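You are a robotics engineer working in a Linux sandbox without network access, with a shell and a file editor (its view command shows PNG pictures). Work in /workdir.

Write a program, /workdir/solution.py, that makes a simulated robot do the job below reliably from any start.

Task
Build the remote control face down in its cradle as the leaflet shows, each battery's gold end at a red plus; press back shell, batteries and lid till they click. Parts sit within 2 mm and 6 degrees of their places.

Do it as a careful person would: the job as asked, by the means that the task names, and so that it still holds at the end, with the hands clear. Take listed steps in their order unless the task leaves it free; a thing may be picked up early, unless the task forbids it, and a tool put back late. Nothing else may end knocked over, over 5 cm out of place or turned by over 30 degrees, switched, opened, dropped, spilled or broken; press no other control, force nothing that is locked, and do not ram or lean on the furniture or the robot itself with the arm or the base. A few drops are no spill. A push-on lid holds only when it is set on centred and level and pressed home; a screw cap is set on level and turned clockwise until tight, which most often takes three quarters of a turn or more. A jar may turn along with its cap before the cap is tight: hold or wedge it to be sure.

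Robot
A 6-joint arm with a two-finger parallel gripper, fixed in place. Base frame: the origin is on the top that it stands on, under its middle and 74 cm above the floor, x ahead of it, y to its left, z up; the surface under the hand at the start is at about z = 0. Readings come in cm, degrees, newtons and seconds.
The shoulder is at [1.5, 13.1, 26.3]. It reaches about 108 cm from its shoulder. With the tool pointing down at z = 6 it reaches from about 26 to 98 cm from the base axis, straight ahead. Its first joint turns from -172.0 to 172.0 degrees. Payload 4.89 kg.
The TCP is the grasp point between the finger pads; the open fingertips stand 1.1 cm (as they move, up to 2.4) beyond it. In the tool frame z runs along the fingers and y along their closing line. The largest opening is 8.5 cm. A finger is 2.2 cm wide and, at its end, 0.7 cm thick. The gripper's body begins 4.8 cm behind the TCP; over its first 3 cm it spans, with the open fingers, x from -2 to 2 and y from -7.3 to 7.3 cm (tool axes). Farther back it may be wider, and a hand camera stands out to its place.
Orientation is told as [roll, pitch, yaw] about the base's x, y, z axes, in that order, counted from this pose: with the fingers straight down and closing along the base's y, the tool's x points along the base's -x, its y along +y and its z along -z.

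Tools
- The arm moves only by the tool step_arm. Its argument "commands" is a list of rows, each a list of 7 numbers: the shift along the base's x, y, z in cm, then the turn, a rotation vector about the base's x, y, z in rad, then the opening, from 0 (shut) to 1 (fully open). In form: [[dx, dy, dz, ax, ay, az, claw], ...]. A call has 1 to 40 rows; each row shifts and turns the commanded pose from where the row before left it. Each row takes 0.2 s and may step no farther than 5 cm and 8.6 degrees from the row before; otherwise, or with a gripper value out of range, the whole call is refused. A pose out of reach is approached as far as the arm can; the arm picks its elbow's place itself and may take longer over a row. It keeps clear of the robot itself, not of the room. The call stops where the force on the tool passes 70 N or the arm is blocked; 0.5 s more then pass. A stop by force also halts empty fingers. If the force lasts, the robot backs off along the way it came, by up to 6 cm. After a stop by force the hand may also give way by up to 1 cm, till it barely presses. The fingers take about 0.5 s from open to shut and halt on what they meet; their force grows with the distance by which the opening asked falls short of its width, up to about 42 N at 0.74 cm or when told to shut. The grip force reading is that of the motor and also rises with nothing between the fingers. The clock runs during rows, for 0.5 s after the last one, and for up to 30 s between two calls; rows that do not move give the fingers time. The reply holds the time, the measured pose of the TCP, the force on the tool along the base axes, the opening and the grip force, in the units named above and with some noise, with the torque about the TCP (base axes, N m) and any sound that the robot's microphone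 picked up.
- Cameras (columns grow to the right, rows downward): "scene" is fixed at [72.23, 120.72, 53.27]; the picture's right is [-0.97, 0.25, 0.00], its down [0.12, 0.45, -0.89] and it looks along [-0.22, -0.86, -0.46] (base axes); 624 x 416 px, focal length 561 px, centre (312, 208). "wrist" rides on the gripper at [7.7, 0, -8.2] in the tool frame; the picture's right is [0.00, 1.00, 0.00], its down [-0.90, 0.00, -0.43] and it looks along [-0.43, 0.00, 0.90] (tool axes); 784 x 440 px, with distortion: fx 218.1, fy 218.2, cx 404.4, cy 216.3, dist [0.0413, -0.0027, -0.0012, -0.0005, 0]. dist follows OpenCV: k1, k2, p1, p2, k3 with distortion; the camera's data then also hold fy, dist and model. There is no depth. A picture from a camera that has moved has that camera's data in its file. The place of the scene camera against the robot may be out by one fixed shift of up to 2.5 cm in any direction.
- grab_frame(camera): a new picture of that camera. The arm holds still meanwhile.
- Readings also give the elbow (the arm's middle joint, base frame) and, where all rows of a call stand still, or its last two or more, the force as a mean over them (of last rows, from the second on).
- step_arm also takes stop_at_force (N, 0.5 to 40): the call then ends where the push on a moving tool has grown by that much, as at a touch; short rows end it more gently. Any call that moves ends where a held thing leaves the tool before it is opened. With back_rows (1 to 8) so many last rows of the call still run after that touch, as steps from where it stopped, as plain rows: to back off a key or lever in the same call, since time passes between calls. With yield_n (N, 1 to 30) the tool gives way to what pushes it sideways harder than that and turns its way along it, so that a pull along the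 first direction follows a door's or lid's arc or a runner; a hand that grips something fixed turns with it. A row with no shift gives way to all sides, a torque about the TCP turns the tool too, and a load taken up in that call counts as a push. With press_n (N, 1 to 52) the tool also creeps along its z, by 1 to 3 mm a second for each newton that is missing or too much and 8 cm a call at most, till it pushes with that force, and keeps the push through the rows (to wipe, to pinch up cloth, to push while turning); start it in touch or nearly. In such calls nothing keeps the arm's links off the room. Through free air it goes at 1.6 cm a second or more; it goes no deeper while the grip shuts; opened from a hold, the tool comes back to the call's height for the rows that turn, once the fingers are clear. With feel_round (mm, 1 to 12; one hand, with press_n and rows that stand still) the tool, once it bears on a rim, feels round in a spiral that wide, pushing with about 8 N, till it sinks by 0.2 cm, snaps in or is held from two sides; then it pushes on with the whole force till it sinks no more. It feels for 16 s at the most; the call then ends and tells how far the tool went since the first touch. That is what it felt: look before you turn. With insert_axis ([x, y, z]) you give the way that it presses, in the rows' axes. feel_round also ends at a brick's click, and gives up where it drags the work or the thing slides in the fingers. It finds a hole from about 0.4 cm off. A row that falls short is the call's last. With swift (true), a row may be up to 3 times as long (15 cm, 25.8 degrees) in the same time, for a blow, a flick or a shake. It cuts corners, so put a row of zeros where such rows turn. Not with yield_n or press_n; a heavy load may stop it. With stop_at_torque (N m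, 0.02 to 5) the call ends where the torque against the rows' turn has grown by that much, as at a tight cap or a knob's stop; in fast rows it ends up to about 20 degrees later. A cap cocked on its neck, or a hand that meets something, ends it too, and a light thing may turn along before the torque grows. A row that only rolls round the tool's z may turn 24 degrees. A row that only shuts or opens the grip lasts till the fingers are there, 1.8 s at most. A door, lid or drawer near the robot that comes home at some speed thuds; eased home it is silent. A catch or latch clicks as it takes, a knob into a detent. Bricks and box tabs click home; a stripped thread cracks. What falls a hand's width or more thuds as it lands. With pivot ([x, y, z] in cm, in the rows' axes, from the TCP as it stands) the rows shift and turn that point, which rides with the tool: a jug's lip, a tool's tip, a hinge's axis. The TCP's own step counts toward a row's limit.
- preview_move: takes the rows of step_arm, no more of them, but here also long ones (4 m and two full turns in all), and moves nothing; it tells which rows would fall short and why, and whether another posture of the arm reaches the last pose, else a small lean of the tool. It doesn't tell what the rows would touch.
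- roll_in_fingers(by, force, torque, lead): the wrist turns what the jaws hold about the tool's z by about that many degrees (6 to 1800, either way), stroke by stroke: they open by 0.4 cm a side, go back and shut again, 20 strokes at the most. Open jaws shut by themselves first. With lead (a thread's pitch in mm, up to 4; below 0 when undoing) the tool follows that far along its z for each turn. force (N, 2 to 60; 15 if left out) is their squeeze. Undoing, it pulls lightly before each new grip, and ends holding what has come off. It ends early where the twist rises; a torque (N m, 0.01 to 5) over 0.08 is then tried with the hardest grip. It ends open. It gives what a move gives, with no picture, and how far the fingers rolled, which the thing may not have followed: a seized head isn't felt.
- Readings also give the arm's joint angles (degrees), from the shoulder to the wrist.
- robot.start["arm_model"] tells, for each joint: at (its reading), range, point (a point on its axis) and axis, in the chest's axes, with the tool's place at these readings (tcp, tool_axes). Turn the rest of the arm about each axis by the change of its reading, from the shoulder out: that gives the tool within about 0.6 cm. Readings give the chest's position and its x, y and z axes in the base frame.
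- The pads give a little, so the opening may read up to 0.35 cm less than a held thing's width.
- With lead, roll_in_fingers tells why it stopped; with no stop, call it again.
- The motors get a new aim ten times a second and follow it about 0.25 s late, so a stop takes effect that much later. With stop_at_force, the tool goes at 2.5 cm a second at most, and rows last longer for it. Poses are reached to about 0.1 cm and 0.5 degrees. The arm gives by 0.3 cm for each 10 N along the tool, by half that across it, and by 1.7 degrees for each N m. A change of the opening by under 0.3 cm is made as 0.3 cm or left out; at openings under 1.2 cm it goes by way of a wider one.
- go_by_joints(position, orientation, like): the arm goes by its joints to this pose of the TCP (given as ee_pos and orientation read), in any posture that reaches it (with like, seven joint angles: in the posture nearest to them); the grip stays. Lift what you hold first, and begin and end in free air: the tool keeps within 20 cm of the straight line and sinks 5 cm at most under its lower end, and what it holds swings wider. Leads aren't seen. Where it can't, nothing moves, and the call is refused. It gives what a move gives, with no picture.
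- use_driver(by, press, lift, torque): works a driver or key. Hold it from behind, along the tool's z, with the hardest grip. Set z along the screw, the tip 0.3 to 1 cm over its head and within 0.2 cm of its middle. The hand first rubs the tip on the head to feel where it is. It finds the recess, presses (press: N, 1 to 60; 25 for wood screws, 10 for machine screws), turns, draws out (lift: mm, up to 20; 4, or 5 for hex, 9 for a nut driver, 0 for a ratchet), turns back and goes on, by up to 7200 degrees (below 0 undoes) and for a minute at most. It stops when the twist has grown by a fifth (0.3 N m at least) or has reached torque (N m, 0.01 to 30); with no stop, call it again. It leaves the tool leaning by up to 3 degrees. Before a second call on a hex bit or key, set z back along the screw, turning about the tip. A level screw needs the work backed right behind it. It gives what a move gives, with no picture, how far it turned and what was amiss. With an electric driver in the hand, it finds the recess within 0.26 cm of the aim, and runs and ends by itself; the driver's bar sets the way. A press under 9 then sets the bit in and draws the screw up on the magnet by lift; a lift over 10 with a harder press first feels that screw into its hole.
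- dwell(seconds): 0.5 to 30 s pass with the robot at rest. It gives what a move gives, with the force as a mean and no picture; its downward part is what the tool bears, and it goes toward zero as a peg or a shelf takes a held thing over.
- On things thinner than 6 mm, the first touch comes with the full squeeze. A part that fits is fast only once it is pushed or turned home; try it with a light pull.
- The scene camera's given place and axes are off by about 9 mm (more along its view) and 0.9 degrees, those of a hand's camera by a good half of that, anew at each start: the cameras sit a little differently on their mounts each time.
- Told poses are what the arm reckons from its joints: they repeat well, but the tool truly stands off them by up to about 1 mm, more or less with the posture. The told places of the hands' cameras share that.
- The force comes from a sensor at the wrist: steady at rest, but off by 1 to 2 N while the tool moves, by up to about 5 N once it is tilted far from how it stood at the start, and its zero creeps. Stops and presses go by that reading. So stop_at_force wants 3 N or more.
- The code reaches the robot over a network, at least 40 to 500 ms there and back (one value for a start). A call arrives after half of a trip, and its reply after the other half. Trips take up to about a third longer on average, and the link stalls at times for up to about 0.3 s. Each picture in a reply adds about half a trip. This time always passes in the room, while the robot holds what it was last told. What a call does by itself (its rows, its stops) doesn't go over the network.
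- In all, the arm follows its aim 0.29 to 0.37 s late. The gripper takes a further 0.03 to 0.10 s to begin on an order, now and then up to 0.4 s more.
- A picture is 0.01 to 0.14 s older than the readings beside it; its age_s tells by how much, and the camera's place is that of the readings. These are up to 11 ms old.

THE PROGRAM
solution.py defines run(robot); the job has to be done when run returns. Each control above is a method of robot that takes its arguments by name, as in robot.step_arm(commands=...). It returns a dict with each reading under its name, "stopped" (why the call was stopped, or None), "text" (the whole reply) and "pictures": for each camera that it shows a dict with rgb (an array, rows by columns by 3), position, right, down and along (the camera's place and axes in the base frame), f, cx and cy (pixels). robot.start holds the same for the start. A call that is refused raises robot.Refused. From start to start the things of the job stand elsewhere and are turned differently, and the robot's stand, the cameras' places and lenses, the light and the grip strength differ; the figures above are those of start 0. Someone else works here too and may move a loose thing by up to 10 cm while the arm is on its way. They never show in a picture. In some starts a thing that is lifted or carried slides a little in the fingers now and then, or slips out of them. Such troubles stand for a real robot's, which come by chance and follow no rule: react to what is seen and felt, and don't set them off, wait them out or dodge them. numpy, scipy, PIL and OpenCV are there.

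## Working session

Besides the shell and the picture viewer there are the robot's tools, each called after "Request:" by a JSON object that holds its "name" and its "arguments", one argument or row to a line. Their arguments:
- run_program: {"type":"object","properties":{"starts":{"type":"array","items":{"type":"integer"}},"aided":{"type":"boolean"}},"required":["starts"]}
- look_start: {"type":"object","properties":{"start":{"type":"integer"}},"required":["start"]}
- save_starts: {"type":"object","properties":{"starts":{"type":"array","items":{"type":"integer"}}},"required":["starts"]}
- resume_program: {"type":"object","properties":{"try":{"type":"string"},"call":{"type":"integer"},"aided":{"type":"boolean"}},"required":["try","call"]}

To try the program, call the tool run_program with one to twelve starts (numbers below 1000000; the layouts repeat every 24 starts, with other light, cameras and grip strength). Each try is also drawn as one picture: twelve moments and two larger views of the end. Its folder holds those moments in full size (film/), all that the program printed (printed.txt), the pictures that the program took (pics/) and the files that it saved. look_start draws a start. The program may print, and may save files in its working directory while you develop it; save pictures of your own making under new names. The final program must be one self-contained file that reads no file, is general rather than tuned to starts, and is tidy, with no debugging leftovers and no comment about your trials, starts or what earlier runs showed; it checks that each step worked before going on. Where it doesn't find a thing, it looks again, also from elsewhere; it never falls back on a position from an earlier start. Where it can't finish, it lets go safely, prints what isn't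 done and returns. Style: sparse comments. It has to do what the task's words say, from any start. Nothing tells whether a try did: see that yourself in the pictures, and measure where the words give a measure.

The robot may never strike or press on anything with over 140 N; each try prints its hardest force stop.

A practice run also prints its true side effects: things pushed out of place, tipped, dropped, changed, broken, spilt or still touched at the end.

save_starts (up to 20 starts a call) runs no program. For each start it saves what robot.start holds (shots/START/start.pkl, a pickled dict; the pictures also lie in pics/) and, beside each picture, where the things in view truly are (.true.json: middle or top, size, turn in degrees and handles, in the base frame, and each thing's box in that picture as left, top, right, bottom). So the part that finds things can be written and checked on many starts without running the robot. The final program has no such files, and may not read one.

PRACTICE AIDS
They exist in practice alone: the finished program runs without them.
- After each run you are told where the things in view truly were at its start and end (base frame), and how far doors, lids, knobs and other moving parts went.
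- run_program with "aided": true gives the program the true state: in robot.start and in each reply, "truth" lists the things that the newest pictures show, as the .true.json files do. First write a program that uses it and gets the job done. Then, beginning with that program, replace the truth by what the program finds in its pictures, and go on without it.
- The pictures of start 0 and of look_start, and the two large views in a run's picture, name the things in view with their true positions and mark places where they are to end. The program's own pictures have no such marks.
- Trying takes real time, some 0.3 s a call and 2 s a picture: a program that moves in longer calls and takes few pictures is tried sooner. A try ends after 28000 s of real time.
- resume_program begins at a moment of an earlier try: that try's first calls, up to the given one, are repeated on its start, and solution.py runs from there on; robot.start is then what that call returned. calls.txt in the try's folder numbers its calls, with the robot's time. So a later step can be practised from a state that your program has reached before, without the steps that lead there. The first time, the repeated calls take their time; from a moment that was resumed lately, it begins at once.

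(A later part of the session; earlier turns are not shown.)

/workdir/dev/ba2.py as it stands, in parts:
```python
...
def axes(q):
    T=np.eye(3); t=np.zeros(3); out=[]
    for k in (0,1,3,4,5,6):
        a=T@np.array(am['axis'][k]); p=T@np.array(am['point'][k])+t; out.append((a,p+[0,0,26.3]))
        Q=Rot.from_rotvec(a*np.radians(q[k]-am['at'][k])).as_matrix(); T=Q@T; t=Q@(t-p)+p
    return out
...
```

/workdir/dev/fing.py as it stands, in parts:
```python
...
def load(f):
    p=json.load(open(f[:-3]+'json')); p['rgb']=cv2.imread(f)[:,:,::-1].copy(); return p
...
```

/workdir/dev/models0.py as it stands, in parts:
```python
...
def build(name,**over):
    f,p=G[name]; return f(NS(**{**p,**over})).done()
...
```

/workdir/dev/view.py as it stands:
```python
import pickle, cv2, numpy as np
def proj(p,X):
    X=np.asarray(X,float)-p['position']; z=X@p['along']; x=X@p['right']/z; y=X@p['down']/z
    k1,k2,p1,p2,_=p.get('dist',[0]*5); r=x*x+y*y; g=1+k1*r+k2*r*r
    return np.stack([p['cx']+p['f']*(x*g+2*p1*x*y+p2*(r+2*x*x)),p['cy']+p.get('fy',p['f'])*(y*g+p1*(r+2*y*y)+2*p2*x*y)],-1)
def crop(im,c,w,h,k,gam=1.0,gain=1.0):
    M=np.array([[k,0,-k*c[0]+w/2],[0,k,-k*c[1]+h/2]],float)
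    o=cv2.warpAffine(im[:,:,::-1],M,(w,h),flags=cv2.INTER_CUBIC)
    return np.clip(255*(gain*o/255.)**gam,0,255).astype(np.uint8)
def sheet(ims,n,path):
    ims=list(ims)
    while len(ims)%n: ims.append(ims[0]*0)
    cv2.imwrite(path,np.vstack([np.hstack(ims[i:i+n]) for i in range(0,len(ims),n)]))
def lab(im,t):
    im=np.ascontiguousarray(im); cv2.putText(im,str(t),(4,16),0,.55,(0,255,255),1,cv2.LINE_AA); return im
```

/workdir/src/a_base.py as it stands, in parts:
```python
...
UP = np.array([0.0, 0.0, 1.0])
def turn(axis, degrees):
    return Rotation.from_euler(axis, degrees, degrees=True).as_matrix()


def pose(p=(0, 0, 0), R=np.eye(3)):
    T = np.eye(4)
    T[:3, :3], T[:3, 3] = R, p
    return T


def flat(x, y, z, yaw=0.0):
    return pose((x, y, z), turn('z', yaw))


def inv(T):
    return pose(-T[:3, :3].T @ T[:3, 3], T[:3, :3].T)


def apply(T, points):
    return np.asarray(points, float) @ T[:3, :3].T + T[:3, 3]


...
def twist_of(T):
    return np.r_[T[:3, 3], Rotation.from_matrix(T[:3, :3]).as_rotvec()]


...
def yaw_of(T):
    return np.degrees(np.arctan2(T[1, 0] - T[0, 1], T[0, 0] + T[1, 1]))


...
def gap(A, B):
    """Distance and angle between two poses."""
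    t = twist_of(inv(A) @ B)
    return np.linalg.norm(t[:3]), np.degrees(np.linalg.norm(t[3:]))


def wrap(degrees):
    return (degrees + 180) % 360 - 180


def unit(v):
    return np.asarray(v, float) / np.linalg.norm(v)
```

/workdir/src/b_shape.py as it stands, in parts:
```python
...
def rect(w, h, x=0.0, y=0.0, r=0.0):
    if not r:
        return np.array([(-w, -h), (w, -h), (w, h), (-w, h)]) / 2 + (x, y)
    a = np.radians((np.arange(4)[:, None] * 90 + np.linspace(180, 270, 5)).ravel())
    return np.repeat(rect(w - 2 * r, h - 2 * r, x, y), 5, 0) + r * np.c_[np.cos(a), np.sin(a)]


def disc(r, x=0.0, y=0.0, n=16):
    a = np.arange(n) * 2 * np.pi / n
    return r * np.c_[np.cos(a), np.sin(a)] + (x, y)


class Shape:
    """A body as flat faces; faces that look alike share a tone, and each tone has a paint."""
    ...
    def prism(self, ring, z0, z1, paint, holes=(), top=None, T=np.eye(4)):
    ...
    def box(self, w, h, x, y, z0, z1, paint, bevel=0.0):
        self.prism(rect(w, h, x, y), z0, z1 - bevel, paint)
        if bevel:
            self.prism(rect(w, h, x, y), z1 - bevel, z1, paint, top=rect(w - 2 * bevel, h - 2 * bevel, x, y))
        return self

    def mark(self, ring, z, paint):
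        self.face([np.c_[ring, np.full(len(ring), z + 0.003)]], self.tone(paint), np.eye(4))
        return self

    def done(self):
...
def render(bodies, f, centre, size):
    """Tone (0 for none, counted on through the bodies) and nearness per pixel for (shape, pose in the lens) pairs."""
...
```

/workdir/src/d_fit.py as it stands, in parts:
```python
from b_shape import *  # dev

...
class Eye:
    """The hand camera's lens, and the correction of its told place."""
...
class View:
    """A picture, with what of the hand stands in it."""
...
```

View /workdir/tmp/a.png

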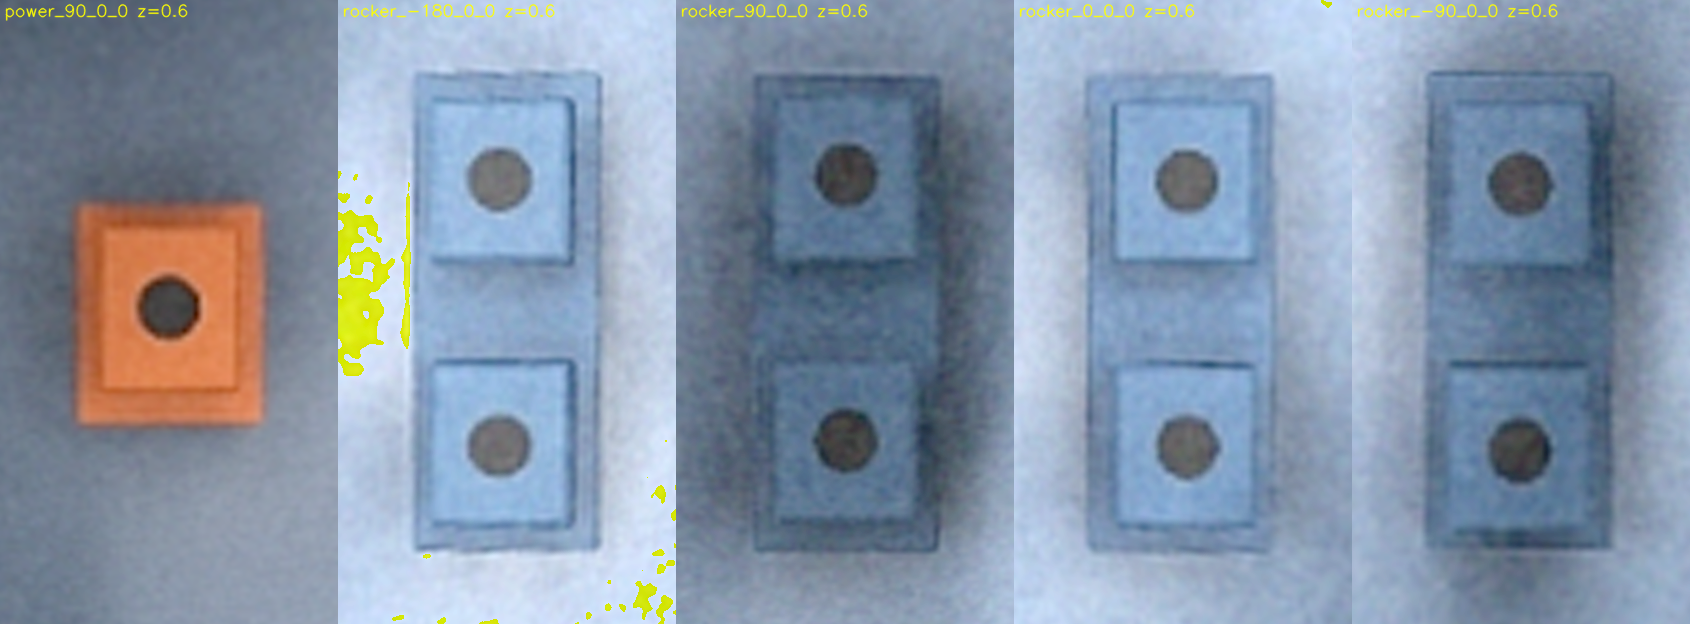

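```bash
cd /workdir
cat > src/c_parts.py <<'E'
from b_shape import *  # dev


# ---------------------------------------------------------------- the things of the job
# Each stands on z = 0 the way up that it is built in, with y towards the remote's display end.

PITCH = np.array([1.767, 1.955])
CAP, FLANGE, PAD = 0.48, 0.55, 0.8
BAY = -4.477
SIDES = (-1, 1)
ALONG_Y = pose(R=turn('x', -90))


def cradle_shape():
    s = Shape().box(8.25, 19.35, 0, 0, 0, 1.2, 'slate')
    s.mark(np.array([(-0.4, -1.11), (0.4, -1.11), (0.4, -0.13), (1.12, -0.13), (0, 1.1), (-1.12, -0.13),
                     (-0.4, -0.13)]), 1.2, 'yellow')
    for k in SIDES:
        s.box(5.35, 4.87, 0, k * 5.52, 1.2, 1.6, 'slate').box(3.18, 0.84, 0, k * 8.55, 1.2, 2.17, 'slate', 0.24)
        for j in SIDES:
            s.box(0.8, 2.0, j * 3.18, k * 6.1, 1.2, 2.17, 'slate', 0.24)
            s.prism(disc(0.33, j * 3.19, k * 8.79), 1.2, 1.32, 'steel')
    return s.done()


def front_shape():
    outer, inner = rect(5.46, 16.2, r=0.8), rect(5.06, 15.8, r=0.6)
    holes = [rect(1.43, 1.33, *(PITCH * (i, j))) for i in (-1, 0, 1) for j in (-1, 0, 1)]
    s = Shape().prism(outer, 0, 0.2, 'white', holes + [rect(3.6, 3.2, 0, 5.0)])
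    s.prism(np.vstack([[(-1.14, 8.1)], np.roll(outer, 5, 0), [(1.14, 8.1), (1.14, 7.9)], np.roll(inner, 5, 0)[::-1],
                       [(-1.14, 7.9)]]), 0.2, 0.94, 'white')
    for k in SIDES:
        s.prism(disc(0.28, k * 1.8, -3.25), 0.2, 0.65, 'white')
        s.prism(disc(0.16, k * 1.8, -3.25), 0.65, 1.25, 'white', top=disc(0.1, k * 1.8, -3.25))
        s.box(0.27, 2.37, k * 2.366, 5.0, 0.2, 0.52, 'white', 0.08)
        s.box(0.79, 0.34, k * 1.91, 7.23, 0.2, 0.63, 'white', 0.08)
        s.box(0.32, 0.3, k * 1.325, 7.477, 0.2, 0.64, 'white', 0.08)
    return s.box(4.0, 0.06, 0, 2.92, 0.2, 0.3, 'white').done()


def keys_shape(spots, outline, paint):
    s = Shape().prism(np.array(outline), CAP, FLANGE, paint)
    for x, y in PITCH * spots:
        s.prism(rect(1.08, 1.0, x, y), 0, 0.1, paint, top=rect(1.28, 1.2, x, y)).box(1.28, 1.2, x, y, 0.1, CAP, paint)
        s.box(1.05, 1.22, x, y, FLANGE, PAD, paint).mark(disc(0.245, x, y), PAD, 'black')
    return s.done()


def board_shape():
    s = Shape().prism(rect(4.59, 10.85, r=0.15), 0, 0.13, 'green', [disc(0.21, k * 1.8, -5.04) for k in SIDES])
    s.prism(disc(0.59, 0, -0.39), 0.13, 1.06, 'black').box(1.4, 1.4, 0, 1.81, 0.13, 0.29, 'black')
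    s.prism(disc(0.25, -1.5, -2.59), 0.13, 0.85, 'navy')
    return s.prism(disc(0.25, 0, -0.38), 4.68, 5.54, 'grey', T=ALONG_Y).done()


def back_shape():
    outer = rect(5.48, 16.18, r=0.78)
    s = Shape().prism(outer, 1.42, 1.6, 'white', [rect(3.17, 5.52, 0, BAY)])
    s.prism(outer, 0.36, 1.42, 'white', [rect(2.55, 4.86, 0, BAY)]).prism(outer, 0.25, 0.36, 'white')
    s.prism(rect(4.96, 15.7, r=0.55), 0, 0.25, 'white').box(0.25, 3.4, 0, BAY, 0.36, 0.85, 'white')
    arm = np.array([(0.08, 0.08), (0.08, 0.34), (-0.08, 0.34)])
    plus = np.vstack([arm @ turn('z', a)[:2, :2].T for a in (0, 90, 180, 270)])
    for k in SIDES:
        s.mark(plus + (k * 0.71, BAY + k * 1.45), 0.36, 'red')
        s.mark(rect(0.68, 0.16, -k * 0.71, BAY + k * 1.45), 0.36, 'black')
    return s.done()


def battery_shape():
    s = Shape().prism(disc(0.51), -2.145, 0.99, 'black', T=ALONG_Y).prism(disc(0.51), 0.99, 2.07, 'gold', T=ALONG_Y)
    return s.prism(disc(0.15), 2.07, 2.24, 'steel', T=ALONG_Y).done()


def tray_shape(blocks):
    s = Shape().box(18.4, 20.0, 0, 0, 0, 0.8, 'wood')
    for w, h, x, y, top in blocks:
        s.box(w, h, x, y, 0.8, top, 'wood')
    return s.done()


CRADLE, FRONT, BOARD, BACK, BATTERY = cradle_shape(), front_shape(), board_shape(), back_shape(), battery_shape()
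FRAME = Shape().prism(rect(4.36, 4.0), 0, 0.12, 'black', [rect(3.55, 3.07)]) \
    .prism(rect(4.36, 4.0), 0.12, 0.4, 'black', [rect(3.96, 3.6)]).done()
DISPLAY = Shape().box(3.87, 3.48, 0, 0, 0, 0.13, 'grey').box(3.87, 2.87, 0, 0.305, 0.13, 0.27, 'white') \
    .box(3.58, 0.5, 0, -1.43, 0.13, 0.27, 'pink').done()
ROCKER = keys_shape([(0, -0.5), (0, 0.5)], rect(1.44, 3.7), 'navy')
POWER = keys_shape([(0, 0)], rect(1.44, 1.7), 'orange')
MAT = keys_shape([(0, 1), (0, 0), (1, 0), (-1, -1), (0, -1), (1, -1)],
                 [(-2.487, -2.8), (2.487, -2.8), (2.487, 0.96), (0.92, 0.96), (0.92, 2.8), (-0.92, 2.8),
                  (-0.92, -1.02), (-2.487, -1.02)], 'grey')
WINDOW = Shape().box(2.19, 0.78, 0, 0, 0, 1.15, 'ruby').box(2.88, 0.21, 0, 0.05, 0.01, 0.54, 'ruby').done()
LID = Shape().box(3.08, 5.42, 0, 0, 0, 0.15, 'white') \
    .mark(np.array([(0, 0.12), (0.5, 1.08), (-0.5, 1.08)]), 0.15, 'slate').done()
TRAYS = (tray_shape([(0.36, 0.46, x, y, 1.15) for x in (2.31, 3.33, 6.73, 7.74) for y in (0.42, -2.4)]),
         tray_shape([(3.0, 0.6, 4.6, y, 1.62) for y in (4.84, -5.27)]))
FILTER = Shape().box(16.8, 5.0, 0, 0, 0, 1.6, 'black').done()
LEAFLET = Shape().prism(rect(42, 29.7, 0, 14.85), -0.1, 0, 'white', T=pose(R=turn('x', 63.2))).done()
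E
cat > src/e_arm.py <<'E'
from d_fit import *  # dev


# ---------------------------------------------------------------- the arm

DOWN = np.diag([-1.0, 1.0, -1.0])
MOUNT = pose((7.7, 0, -8.115), turn('y', -25.47) @ turn('z', 90))
FULL = 8.5


class Trouble(Exception):
    """A step did not work out."""


def tip_of(width):
    """How far the fingertips stand beyond the TCP at an opening."""
    return np.sqrt(5.7 ** 2 - (width / 2 - 0.55) ** 2) - 3.26


def hand_shape(width, spare=0.0, cache={}):
    """Fingers and linkage in the tool's axes, grown by spare."""
    key = round(width, 2), spare
    if key not in cache:
        s, tip, inner = Shape(), tip_of(width), max(width / 2 - spare, 0.001)

        def section(k, half, outer, near=inner):
            return rect(2 * (half + spare), outer + spare - near, 0, k * (near + outer + spare) / 2)

        for k in SIDES:
            s.prism(section(k, 1.1, width / 2 + 1.2), tip - 3.8, tip, 'black', top=section(k, 1.1, width / 2 + 0.68))
            s.prism(section(k, 1.9, width / 2 + 3.1), tip - 6.2, tip - 3.8, 'black',
                    top=section(k, 1.2, width / 2 + 1.5))
        cache[key] = s.box(4 + 2 * spare, width + 6.4 + 2 * spare, 0, 0, -9, tip - 6.2, 'black').done()
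    return cache[key]


def swing_and_yaw(T):
    """A tool's pose as its lean from straight down (a rotation vector) and its turn about itself."""
    axis = np.cross(-UP, T[:3, 2])
    swing = axis / max(np.linalg.norm(axis), 1e-9) * np.arccos(np.clip(-T[2, 2], -1, 1))
    return swing, yaw_of(Rotation.from_rotvec(-swing).as_matrix() @ T[:3, :3] @ DOWN)


def downward(x, y, z, yaw, lean=0.0):
    """The tool pointing down; lean raises the camera's side."""
    return pose((x, y, z), turn('z', yaw) @ DOWN @ turn('y', lean))


def backed(T, by):
    return T @ pose((0, 0, -by))


def raised(T, by):
    return pose(UP * by) @ T


class Arm:
    def __init__(self, robot):
        self.robot, self.reply = robot, robot.start
        model = robot.start['arm_model']
        point, axis = np.array(model['point']), np.array(model['axis'])
        plain = point - np.outer(point @ axis[1], axis[1])
        self.shoulder = point[0] + robot.start['chest position']
        self.side = (point[6] - point[0]) @ axis[1]
        self.links = np.linalg.norm(plain[3] - plain[1]), np.linalg.norm(plain[4] - plain[3])
        self.wrist = np.linalg.norm(plain[6, :2] - plain[5, :2]), point[5, 2] - model['tcp'][2]
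        self.bias = np.zeros(3)
        self.aim, self.opening = self.tool, self.width
        self.eye = Eye(robot.start['pictures']['wrist'])

    @property
    def tool(self):
        return pose(self.reply['ee_pos'] + self.bias, turn('xyz', self.reply['orientation']) @ DOWN)

    @property
    def width(self):
        return self.reply['width']

    @property
    def clicked(self):
        return 'click' in self.reply['text']

    def posture(self, T):
        """First and last joint angle and the wrist's points for a pose, or None where it is out of reach."""
        centre = T[:3, 3] - self.wrist[1] * T[:3, 2]
        x, y, _ = centre - self.shoulder
        if np.hypot(x, y) < 24 or np.hypot(*T[:2, 3]) < 26:
            return None
        first = np.arctan2(y, x) - np.arcsin(self.side / np.hypot(x, y))
        left = np.array([-np.sin(first), np.cos(first), 0])
        inward = unit(np.cross(left, T[:3, 2]))
        bend = centre + self.wrist[0] * inward
        end = bend - self.side * left
        last = np.degrees(np.arctan2(-inward @ T[:3, 1], inward @ T[:3, 0]))
        if np.linalg.norm(end - self.shoulder) > sum(self.links) - 0.8 or abs(last) > 172:
            return None
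        return np.degrees(first), last, np.array([centre, bend, end, end - 2.5 * left])

    def line(self, A, B, pace=4.5):
        """Poses from A to B, turning the way round that the last joint allows."""
        (s0, y0), (s1, y1) = swing_and_yaw(A), swing_and_yaw(B)
        spin = wrap(y1 - y0)
        a, b = self.posture(A), self.posture(B)
        if a and b:
            spin += 360 * round(((b[0] - b[1]) - (a[0] - a[1]) - spin) / 360)
        angle = abs(spin) + np.degrees(np.linalg.norm(s1 - s0))
        n = int(max(np.linalg.norm(B[:3, 3] - A[:3, 3]) / pace, angle / 8)) + 1
        return [pose(A[:3, 3] + t * (B[:3, 3] - A[:3, 3]),
                     Rotation.from_rotvec(s0 + t * (s1 - s0)).as_matrix() @ turn('z', y0 + t * spin) @ DOWN)
                for t in np.arange(1, n + 1) / n]

    def rows(self, poses):
        return [[float(v) for v in (*(B[:3, 3] - A[:3, 3]), *Rotation.from_matrix(B[:3, :3] @ A[:3, :3].T).as_rotvec(),
                                    np.clip(self.opening / FULL, 0, 1))]
                for A, B in zip([self.aim] + poses, poses)]

    def follow(self, poses, rest=1, **options):
        """Runs through the poses; tells whether the tool arrived unhindered."""
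        rows = self.rows(poses + poses[-1:] * rest)
        for i in range(0, len(rows), 40):
            self.reply = self.robot.step_arm(commands=rows[i:i + 40], **options)
            self.aim = poses[min(i + 39, len(poses) - 1)]
            short = 'short' in self.reply['text'] or gap(self.aim, self.tool)[0] > 2.5
            if self.reply['stopped'] or short:
                self.aim = self.tool
                return False
        return True

    def move(self, *goals, pace=4.5, **options):
        poses = [self.aim]
        for goal in goals:
            poses += self.line(poses[-1], goal, pace)
        return self.follow(poses[1:], **options)

    def grip(self, opening):
        self.opening = opening
        self.follow([self.aim], rest=2)
        return self.width

    def look(self):
        picture = self.robot.grab_frame(camera='wrist')['pictures']['wrist']
        view = View(self.eye, picture)
        view.tool, view.width = view.told @ inv(MOUNT), self.width
        view.hand = [(hand_shape(self.width, 0.15), view.tool)]
        change = 0.5 * (view.tool[:3, 3] - self.tool[:3, 3])
        self.bias = self.bias + change
        return view
E
sed -i 's/^from b_shape import \*  # dev/from c_parts import *  # dev/' src/d_fit.py
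cd src; export OMP_NUM_THREADS=1; python -c "
from e_arm import *
import pickle,types
for S in (0,1,17):
    st=pickle.load(open(f'../shots/{S}/start.pkl','rb')); a=Arm(types.SimpleNamespace(start=st))
    print(a.side,a.links,a.wrist,a.posture(a.tool),st['joint angles'])
    v=View(a.eye,st['pictures']['wrist']); print(twist_of(inv(a.tool)@v.told@inv(MOUNT)).round(3))
print(downward(0,0,0,0,20).round(2), apply(downward(0,0,0,0,20),MOUNT[:3,3]))
print([len(s.faces) for s in (CRADLE,FRONT,BOARD,BACK,MAT,ROCKER)])
"; grep -h -i -m3 "short\|reach\|meet" ../runs/00[789]*/printed.txt | cut -c1-600
```

```text
13.399284000000002 (np.float64(42.50757036310782), np.float64(39.20709752846588)) (np.float64(9.996223794603347), np.float64(24.2)) (np.float64(18.902971600606065), np.float64(18.902971600606065), array([[44.47      , 27.32      , 54.43      ],
       [35.01288697, 24.08155851, 54.43      ],
       [39.35380592, 11.40491722, 54.43      ],
       [40.16372213,  9.03974582, 54.43      ]])) [18.9, -1.6, 0.0, 113.1, 111.4, 90.0, 18.9]
[-0.075  0.016 -0.01  -0.    -0.001  0.001]
13.392768000000004 (np.float64(42.504409839338244), np.float64(39.201417816630745)) (np.float64(10.005636061452995), np.float64(24.19)) (np.float64(-66.51061990802815), np.float64(-66.61065170420967), array([[ 36.95992631, -37.65778057,  53.88996316],
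       [ 32.97189419, -28.48128364,  53.87393501],
       [ 20.68893173, -33.81936083,  53.87393501],
       [ 18.39609681, -34.81580854,  53.87393501]])) [-66.5, 0.8, 0.0, 111.5, 112.4, 90.0, -66.6]
[ 0.015 -0.005  0.     0.001 -0.001 -0.   ]
13.404689999999999 (np.float64(42.50581440822047), np.float64(39.20135953846242)) (np.float64(9.99539875518273), np.float64(24.21)) (np.float64(59.587029373298414), np.float64(59.587029373298414), array([[16.51      , 44.35      , 49.76      ],
       [11.45003921, 35.7299772 , 49.76      ],
       [23.01023169, 28.94413429, 49.76      ],
       [25.16622941, 27.67856177, 49.76      ]])) [59.6, -0.9, 0.0, 120.0, 119.1, 90.0, 59.6]
[-0.028  0.033 -0.003 -0.001  0.     0.001]
[[-0.94  0.   -0.34  0.  ]
 [ 0.    1.    0.    0.  ]
 [ 0.34  0.   -0.94  0.  ]
 [ 0.    0.    0.    1.  ]] [-4.46013972  0.         10.25916072]
[163, 258, 114, 106, 124, 44]
SHORT [72.6 58.9  4.4] 151.00000000000003 35 ['ee_pos: [68.08, 61.34, 5.3]', 'orientation: [-0.3, -34.8, 150.9]', 'joint angles: [28.0, 86.9, 0.0, 3.1, 69.5, 61.2, -128.2]', 'out of reach, approached as far as the arm can: row 2 (row 2: joint 3 at its end (1 is at the shoulder); short by 1.8 cm and 0.0 degrees)', "joints allow a turn about the tool's z of: [300.0, -40.0]"]
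SHORT [64.6 19.3  4.4] -46.99999999999999 35 ['ee_pos: [64.33, 19.11, 4.14]', 'orientation: [-0.3, -35.0, -46.7]', 'joint angles: [17.4, 44.2, 0.0, 111.3, 172.3, 121.2, 59.5]', "joints allow a turn about the tool's z of: [110.0, -230.0]"]
SHORT [80.1 56.8 12. ] 61 0 ['ee_pos: [79.96, 56.78, 11.56]', 'orientation: [0.0, -2.9, 61.2]', 'joint angles: [28.9, 82.0, 0.0, 3.5, 87.9, 88.5, -32.3]', 'out of reach, approached as far as the arm can: row 7 (row 7: joint 3 at its end (1 is at the shoulder); short by 0.4 cm and 3.0 degrees)', "joints allow a turn about the tool's z of: [200.0, -140.0]"]
SHORT [79.4 57.1 12. ] 120 0 ['ee_pos: [79.32, 57.01, 10.34]', 'orientation: [-0.2, -10.1, 119.9]', 'joint angles: [26.9, 83.5, 0.0, 2.0, 85.2, 79.9, -93.0]', 'out of reach, approached as far as the arm can: row 6 (row 6: joint 3 at its end (1 is at the shoulder); short by 0.5 cm and 3.0 degrees)', "joints allow a turn about the tool's z of: [260.0, -80.0]"]
SHORT [45.1  6.2 12. ] -52 50 ['ee_pos: [33.8, 17.32, 11.88]', 'orientation: [-0.2, -17.1, 54.3]', 'joint angles: [-4.4, -6.3, 0.0, 159.9, 162.8, 75.6, -57.6]', "out of reach, approached as far as the arm can: row 8 (row 8: the arm would meet the robot's body; short by 0.6 cm and 4.0 degrees)", "joints allow a turn about the tool's z of: [230.0, -110.0]"]
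```

```bash
cd /workdir/src; export OMP_NUM_THREADS=1; cat > /tmp/h.py <<'E'
import sys; sys.path[:0]=['/workdir/src','/workdir/dev']
from e_arm import *
from view import *
import pickle,types,glob,json
ims=[]
for S in (1,4,10,12,17,20,21,8):
    st=pickle.load(open(f'../shots/{S}/start.pkl','rb')); a=Arm(types.SimpleNamespace(start=st)); p=st['pictures']['scene']
    c=proj(p,apply(a.tool,(2,0,-9))); d=np.linalg.norm(a.tool[:3,3]-p['position']); k=d/p['f']*15
    im=crop(p['rgb'],c,480,480,k,.6,1.3)
    h=hand_shape(8.5)
    for A,B in zip(h.a,h.b):
        q=(proj(p,apply(a.tool,[A,B]))-c)*k+240; cv2.line(im,tuple(q[0].astype(int)),tuple(q[1].astype(int)),(0,255,0),1)
    q=(proj(p,apply(a.tool,MOUNT[:3,3]))-c)*k+240; cv2.circle(im,tuple(q.astype(int)),3,(0,0,255),-1)
    ims.append(lab(im,S))
sheet(ims,4,'../tmp/a.png')
for S in range(24):
    T={}
    for f in glob.glob(f'../shots/{S}/pics/*.true.json'):
        for t in json.load(open(f))['things']:
            if 'leaf' in t['name']: T[t['name']]=(t['centre'],t['yaw'],t['size'])
    print(S,T)
E
python /tmp/h.py
```

```text
0 {'remote control leaflet': ([76.6, 12.1, 13.3], -129.0, [42.0, 19.3, 26.5])}
1 {'remote control leaflet': ([52.1, -47.7, 13.3], 175.0, [42.0, 19.3, 26.5])}
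2 {}
3 {}
4 {}
5 {}
6 {}
7 {'remote control leaflet': ([63.7, -3.6, 13.3], -140.0, [42.0, 19.3, 26.5])}
8 {'remote control leaflet': ([63.9, 0.0, 13.3], -128.0, [42.0, 19.3, 26.5])}
9 {}
10 {}
11 {'remote control leaflet': ([74.0, -0.8, 13.3], -128.0, [42.0, 19.3, 26.5])}
12 {'remote control leaflet': ([79.4, 0.2, 13.3], -121.0, [42.0, 19.3, 26.5])}
13 {'remote control leaflet': ([73.1, -7.5, 13.3], -134.0, [42.0, 19.3, 26.5])}
14 {}
15 {'remote control leaflet': ([85.3, 3.8, 13.3], -127.0, [42.0, 19.3, 26.5])}
16 {'filter cassette leaflet': ([41.2, -38.4, 13.3], -135.0, [42.0, 19.3, 26.5])}
17 {}
18 {'remote control leaflet': ([68.6, -11.9, 13.3], -142.0, [42.0, 19.3, 26.5])}
19 {'remote control leaflet': ([64.7, -14.7, 13.3], -126.0, [42.0, 19.3, 26.5])}
20 {}
21 {'remote control leaflet': ([46.3, -53.2, 13.3], -178.0, [42.0, 19.3, 26.5]), 'filter cassette leaflet': ([-3.0, -56.3, 13.3], 180.0, [42.0, 19.3, 26.5])}
22 {'filter cassette leaflet': ([34.1, -45.4, 13.3], -135.0, [42.0, 19.3, 26.5]), 'remote control leaflet': ([75.6, -1.9, 13.3], -134.0, [42.0, 19.3, 26.5])}
23 {'filter cassette leaflet': ([37.7, -41.9, 13.3], -135.0, [42.0, 19.3, 26.5])}
```

View /workdir/tmp/a.png

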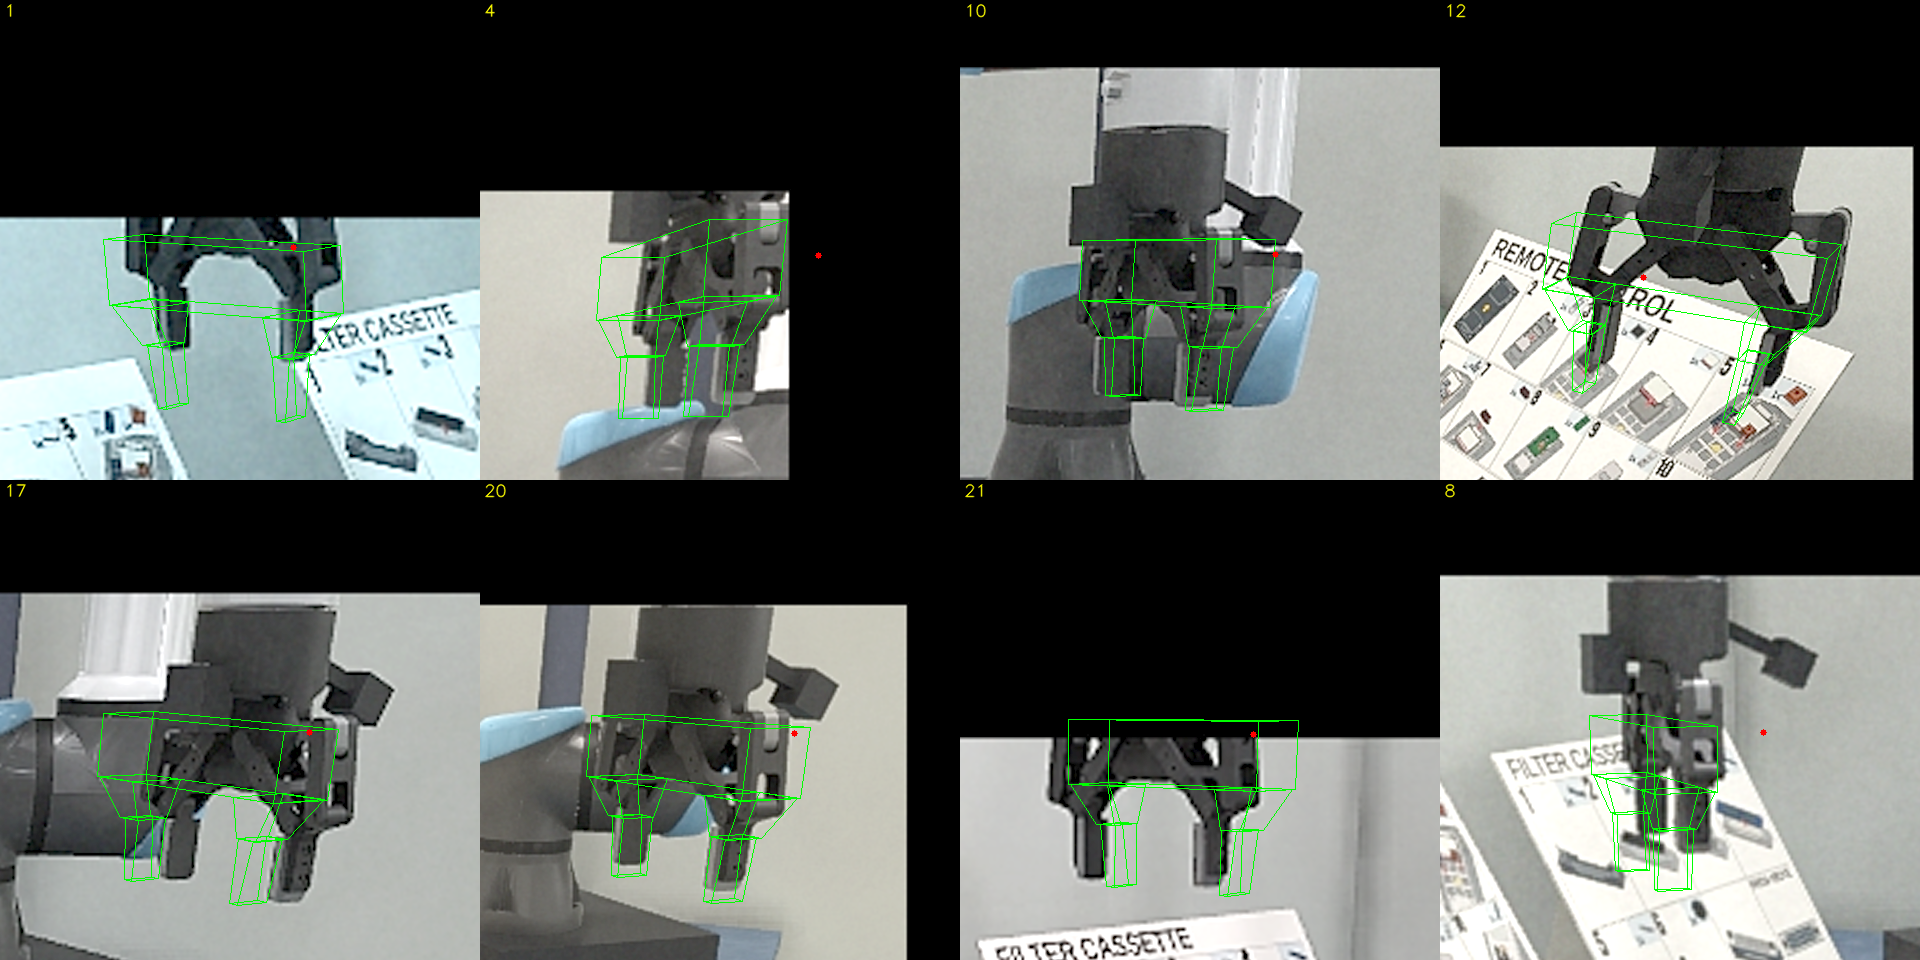

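```bash
cd /workdir; cat > src/f_world.py <<'E'
from e_arm import *  # dev


# ---------------------------------------------------------------- moving about the station

TABLE = Shape().box(300, 300, 50, 0, -1, 0, 'table').done()
HIGH = 4.5


def hand_balls(width):
    """Centres and radii of balls that cover the hand, in the tool's axes."""
    tip = tip_of(width)
    pairs = [(0, width / 2 + 0.35, tip - 0.9, 1.3), (0, width / 2 + 0.7, tip - 3, 1.4),
             (0, width / 2 + 1.3, tip - 6, 2.2), (0, 4.6, -8.5, 2.6)]
    return np.array([(x, k * y, z, r) for x, y, z, r in pairs for k in SIDES]
                    + [(0, 0, -11, 4.2), (0, 0, -17, 4.2), (-4.4, 0, -11, 2.8), (8.4, 0, -9.8, 2.2)])


def relief(bodies, T, size, scale):
    """How far along T's z the first surface lies, on a grid round T's origin."""
    far = 600.0
    back = inv(backed(T, far))
    reach = np.hypot(*size) / 2
    near = [(s, back @ P) for s, P in bodies
            if np.hypot(*apply(back @ P, s.middle)[:2]) < reach + np.linalg.norm(s.high - s.middle)]
    w, h = (int(n * scale) for n in size)
    nearness = render(near, far * scale, np.array([w - 1, h - 1]) / 2, (w, h))[1]
    return 1 / np.maximum(nearness, 0.5 / far) - far


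class Mover(Arm):
    """The arm, keeping clear of the leaflets and of what lies on the table."""

    def __init__(self, robot):
        super().__init__(robot)
        self.leaflets, self.load = [], np.zeros((0, 4))
        self.home = np.array([55.0, 5.0, 40.0])

    def room(self, T, width=None):
        """Least distance of hand, load and wrist from the leaflets; below 0 also where the pose is out of reach."""
        posture = self.posture(T)
        if not posture:
            return -1.0
        balls = np.vstack([hand_balls(self.opening if width is None else width), self.load])
        points = np.vstack([apply(T, balls[:, :3]), posture[2]])
        radii = np.r_[balls[:, 3], np.full(len(posture[2]), 5.0)]
        least = (points[:, 2] - radii)[6:12].min() - 1
        for P in self.leaflets:
            q = apply(inv(P @ pose(R=turn('x', SLOPE))), points)
            away = q - np.clip(q, (-21, -5, -14), (21, 29.7, 0))
            least = min(least, (np.linalg.norm(away, axis=1) - radii).min())
        return least

    def lowest(self, T):
        balls = np.vstack([hand_balls(self.opening), self.load])
        return (apply(T, balls[:, :3])[:, 2] - balls[:, 3]).min()

    def travel(self, goal):
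        """Goes through free air, by way of home as far as that is needed."""
        for attempt in range(3):
            ends = [self.aim, goal]
            room = min(2.0, *(self.room(T) - 0.05 for T in ends))
            floor = min(HIGH, *(self.lowest(T) - 0.05 for T in ends))
            for share in (0, 0.08, 0.2, 0.4, 0.7, 1)[2 * attempt:]:
                via = [pose(T[:3, 3] + share * (self.home - T[:3, 3]), T[:3, :3]) for T in ends]
                stops = [self.aim, *via, goal] if share else ends
                path = [T for A, B in zip(stops, stops[1:]) for T in self.line(A, B)]
                if all(self.room(T) > room and self.lowest(T) > floor for T in path):
                    break
            else:
                raise Trouble('no free way for the arm')
            if self.follow(path):
                return
        raise Trouble('the arm did not get to where it was sent')

    def stance(self, place, target, yaw, lean=0):
        """A free pose of the tool from which the camera, at about that place, sees the target."""
        for shift in (0, 2, 4, 7, 11, 16):
            at = place + shift * unit(self.home - place)
            for spin in (0, 180, 30, -30, 60, -60, 90, -90, 135, -135):
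                for tip in (0, -15, 12, -30):
                    T = downward(0, 0, 0, yaw + spin, lean + tip)
                    T[:3, 3] = at - T[:3, :3] @ MOUNT[:3, 3]
                    x, y, z = apply(inv(T @ MOUNT), target)
                    if abs(x) < 0.9 * z and -0.68 * z < y < (0.25 - 0.6 * abs(x) / z) * z \
                            and self.room(T) > 2 and self.lowest(T) > HIGH - 1:
                        return T
        raise Trouble('no place to look from')

    def look_at(self, target, yaw, back=0.0, side=0.0, height=13.5, lean=0):
        self.travel(self.stance(target + turn('z', yaw) @ (-back, side, height), target, yaw, lean))
        return self.look()
E
sed -i "s/^LEAFLET = .*/SLOPE = 63.2\nLEAFLET = Shape().prism(rect(42, 29.7, 0, 14.85), -0.1, 0, 'white', T=pose(R=turn('x', SLOPE))).done()/" src/c_parts.py
python - <<'E'
import re
s=open('/workdir/src/e_arm.py').read()
s=s.replace("if np.linalg.norm(end - self.shoulder) > sum(self.links) - 0.8 or abs(last) > 172:","if not 17 < np.linalg.norm(end - self.shoulder) < sum(self.links) - 0.8 or abs(last) > 172:")
open('/workdir/src/e_arm.py','w').write(s)
E
cat > dev/collect.py <<'E'
import sys; sys.path[:0]=['/workdir/src']
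from f_world import *
import pickle
np.set_printoptions(precision=2,suppress=True,linewidth=200)
def collect(robot,probe=False):
    a=Mover(robot); V=[]; truth={}
    grab=robot.grab_frame
    class R:
        start=robot.start
        def __getattr__(s,k): return getattr(robot,k)
        def grab_frame(s,**k):
            r=grab(**k); s.pic=r['pictures'].get('wrist'); note(r); return r
    def note(r):
        for t in r['truth']: truth[t['name'],tuple(np.round(t['centre'][:2]))]=t
    a.robot=R(); note(robot.start)
    def keep(tag,v): V.append(dict(tag=tag,pic=a.robot.pic,width=a.width,reply={k:x for k,x in a.reply.items() if k!='pictures'}))
    try:
        T=a.aim.copy(); T[2,3]=42; a.move(T)
        for az in (20,-25):
            a.travel(downward(52*np.cos(np.radians(az)),52*np.sin(np.radians(az)),42,az-90,8)); keep('over',a.look())
        if probe:
            for z in (2.5,6,12,20,30):
                for lean in (0,15,-15):
                    P=a.line(a.aim,downward(50,0,z,0,lean)); P2=a.line(P[-1],downward(25,0,z,0,lean),1.)
                    rows=a.rows([P[-1]]+P2); r=robot.preview_move(commands=rows); m=__import__('re').search(r'row (\d+)',r['text'])
                    if m:
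                        T=P2[int(m.group(1))-2]; c=T[:3,3]-24.2*T[:3,2]-a.shoulder; pl=np.sqrt(c[0]**2+c[1]**2-13.4**2)
                        print(z,lean,T[0,3].round(1),'planar',pl.round(1),'h',c[2].round(1),r['text'][:200])
        trays=sorted([t for t in truth.values() if t['name']=='parts board' and np.hypot(*t['centre'][:2])<95],key=lambda t:np.hypot(*t['centre'][:2]))
        a.leaflets=[flat(*t['centre'][:2],0,t['yaw'])@pose((0,-9.65,0)) for t in truth.values() if 'leaflet' in t['name']]
        print([(t['name'],t['centre'],t['yaw']) for t in truth.values() if 'leaflet' in t['name'] or 'parts' in t['name']])
        p,q=(np.array(t['centre']) for t in trays[:2]); d=p-q; yaw=np.degrees(np.arctan2(d[1],d[0]))
        C=flat(*((p+q)/2)[:2],0,yaw); a.home=apply(C,(0,-8,30))
        keep('cradle',a.look_at(apply(C,(0,0,1.5)),yaw+90,2,0,24,8))
        for k,(y,b,h,l) in enumerate(((yaw,1,15,8),(yaw,10,11,-15),(yaw+180,10,11,-15),(yaw+180,1,15,8))):
            keep('calib',a.look_at(apply(C,(0,0,1.5)),y,b,0,h,l))
        for x,y in ((-27,8),(-27,-15),(0,-15),(0,8),(25,8),(25,-15)):
            keep('survey',a.look_at(apply(C,(x,y,0)),yaw+90,2,0,26,4))
        parts=[t for t in truth.values() if not any(k in t['name'] for k in('leaflet','parts board','filter')) and np.hypot(*t['centre'][:2])<108]
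        parts.sort(key=lambda t:apply(inv(C),t['centre'])[0],reverse=True)
        for t in parts:
            c=np.array(t['centre']); big='shell' in t['name']
            for b,s in ((1,-6),(1,6),(8,0)):
                try: keep(t['name'],a.look_at(c,yaw+90,b,s,15 if big else 12,-10)); V[-1]['target']=c
                except Trouble as e: print(t['name'],c,e)
    finally:
        pickle.dump((V,list(truth.values())),open('data.pkl','wb')); print(len(V),a.reply['time_s'])
E
cat > solution.py <<'E'
import sys; sys.path.insert(0,'/workdir/dev')
from collect import *
def run(robot): collect(robot,True)
E
```

```text
(no output)
```

Request:
{"name": "run_program", "arguments": {
  "starts": [0],
  "aided": true
}}

```text
start 0: the program ran to its end; ended at 135 s after 116 calls; force stops 0; side effects: none; picture: runs/010_start0/film.png
truly, at the start (base frame, cm): front shell middle [54.9, 52.3, 0.6], turned 115.0 degrees; display frame middle [75.5, 41.2, 1.7], turned -138.0 degrees; display middle [70.2, 46.4, 1.7], turned -133.0 degrees; key mat middle [49.6, -0.7, 0.4], turned -86.0 degrees; temperature rocker middle [45.6, 42.7, 0.4], turned -23.0 degrees; power key middle [86.7, 50.8, 0.4], turned 141.0 degrees; infrared window middle [29.1, 20.0, 0.6], turned 19.0 degrees; circuit board middle [50.6, 15.6, 2.1], turned -144.0 degrees; back shell middle [74.5, 57.9, 0.8], turned -119.0 degrees; black battery middle [40.7, 15.6, 1.5], turned 28.0 degrees; black battery middle [34.6, 29.8, 0.5], turned 65.0 degrees; battery lid middle [44.3, 7.2, 1.7], turned -142.0 degrees; parts board middle [44.7, 14.8, 0.8], turned -142.0 degrees; clogged filter middle [29.3, 5.4, 0.8], turned -45.0 degrees; parts board middle [67.9, 41.4, 0.8],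 turned -135.0 degrees; remote control leaflet middle [76.6, 12.1, 13.3], turned -129.0 degrees
truly, at the end (base frame, cm): front shell middle [54.9, 52.3, 0.6], turned 115.0 degrees; display frame middle [75.5, 41.2, 1.7], turned -138.0 degrees; display middle [70.2, 46.4, 1.7], turned -133.0 degrees; key mat middle [49.6, -0.7, 0.4], turned -86.0 degrees; temperature rocker middle [45.6, 42.7, 0.4], turned -23.0 degrees; power key middle [86.7, 50.8, 0.4], turned 141.0 degrees; infrared window middle [29.1, 20.0, 0.6], turned 19.0 degrees; circuit board middle [50.6, 15.6, 2.1], turned -144.0 degrees; back shell middle [74.5, 57.9, 0.8], turned -119.0 degrees; black battery middle [40.7, 15.6, 1.5], turned 28.0 degrees; black battery middle [34.6, 29.8, 0.5], turned 65.0 degrees; battery lid middle [44.3, 7.2, 1.7], turned -142.0 degrees; parts board middle [67.9, 41.4, 0.8], turned -135.0 degrees; remote control leaflet middle [76.6, 12.1, 13.3], turned -129.0 degrees
wi
2.5 15 26.9 planar 23.7 h -0.4 would fall short: row 25, 26, 27 (row 25: the arm would meet the robot's body; short by 0.6 cm and 0.0 degrees; no clear posture reaches the last pose from here; it does with the tool turned by [-10.0
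2.5 -15 39.4 planar 23.6 h -0.4 would fall short: row 12, 13, 14, 15, 16, 17, 18, 19, 20, 21, 22, 23, 24, 25, 26, 27 (row 12: the arm would meet the robot's body; short by 0.8 cm and 0.0 degrees; no clear posture reaches the last po
6 0 32.7 planar 23.1 h 3.9 would fall short: row 19, 20, 21, 22, 23, 24, 25, 26, 27 (row 19: the arm would meet the robot's body; short by 0.8 cm and 0.0 degrees; another posture of the arm reaches the last pose)
6 15 26.0 planar 22.6 h 3.1 would fall short: row 26, 27 (row 26: the arm would meet the robot's body; short by 1.1 cm and 0.0 degrees; no clear posture reaches the last pose from here; it does with the tool turned by [-10.0, 11
6 -15 39.4 planar 23.6 h 3.1 would fall short: row 12, 13, 14, 15, 16, 17, 18, 19, 20, 21, 22, 23, 24, 25, 26, 27 (row 12: the arm would meet the robot's body; short by 1.1 cm and 0.0 degrees; no clear posture reaches the last po
12 0 30.8 planar 20.8 h 9.9 would fall short: row 21, 22, 23, 24, 25, 26, 27 (row 21: the arm would meet the robot's body; short by 0.6 cm and 0.0 degrees; another posture of the arm reaches the last pose)
12 -15 37.5 planar 21.4 h 9.1 would fall short: row 14, 15, 16, 17, 18, 19, 20, 21, 22, 23, 24, 25, 26, 27 (row 14: the arm would meet the robot's body; short by 1.2 cm and 0.0 degrees; no clear posture reaches the last pose from 
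20 -15 30.8 planar 12.8 h 17.1 would fall short: row 21, 22, 23, 24, 25, 26, 27 (row 21: the arm would meet the robot's body; short by 0.5 cm and 0.0 degrees; no clear posture reaches the last pose from here; it does with the tool 
30 -15 26.0 planar 2.9 h 27.1 would fall short: row 26, 27 (row 26: the arm would meet the robot's body; short by 1.2 cm and 0.0 degrees; no clear posture reaches the last pose from here; it does with the tool turned by [-14.0, 0.
[('parts board', [44.7, 14.8, 0.8], -142.0), ('parts board', [67.9, 41.4, 0.8], -135.0), ('remote control leaflet', [76.6, 12.1, 13.3], -129.0), ('filter cassette leaflet', [34.1, -31.3, 13.3], -135.0)]
grille [12.3 -9.5  3.9] no place to look from
grille [12.3 -9.5  3.9] no place to look from
grille [12.3 -9.5  3.9] no place to look from
black thumb nut [19.4 -2.4  5. ] no place to look from
black thumb nut [19.4 -2.4  5. ] no place to look from
50 134.1
```

```bash
cd /workdir; sed -i "s/if not 17 < np.linalg.norm(end - self.shoulder) < sum(self.links) - 0.8 or abs(last) > 172:/arm = end - self.shoulder\n        if not 14.5 + 0.22 * max(arm[2], 0) < np.linalg.norm(arm) < sum(self.links) - 0.8 or abs(last) > 172:/" src/e_arm.py; sed -i "s/'parts board','filter'/'parts board','filter','grille','nut'/" dev/collect.py; sed -i 's/,True)/)/' solution.py; cd dev; python -c "
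from view import *
V,T=pickle.load(open('../runs/010_start0/data.pkl','rb'))
print([(t['name'],t['centre'],t['size']) for t in T if t['centre'][0]<30])
ims=[lab(cv2.resize(v['pic']['rgb'][:,:,::-1].copy(),None,fx=.5,fy=.5,interpolation=cv2.INTER_AREA),v['tag']) for v in V]
sheet(ims[:25],5,'../tmp/a.png')
"
```

```text
[('infrared window', [29.1, 20.0, 0.6], [2.9, 0.8, 1.2]), ('clogged filter', [29.3, 5.4, 0.8], [16.8, 5.0, 1.6]), ('black thumb nut', [19.4, -2.4, 5.0], [2.6, 2.6, 1.4]), ('grille', [12.3, -9.5, 3.9], [22.8, 5.6, 0.8]), ('dust screen', [12.3, -9.5, 3.1], [22.8, 5.6, 0.8])]
```

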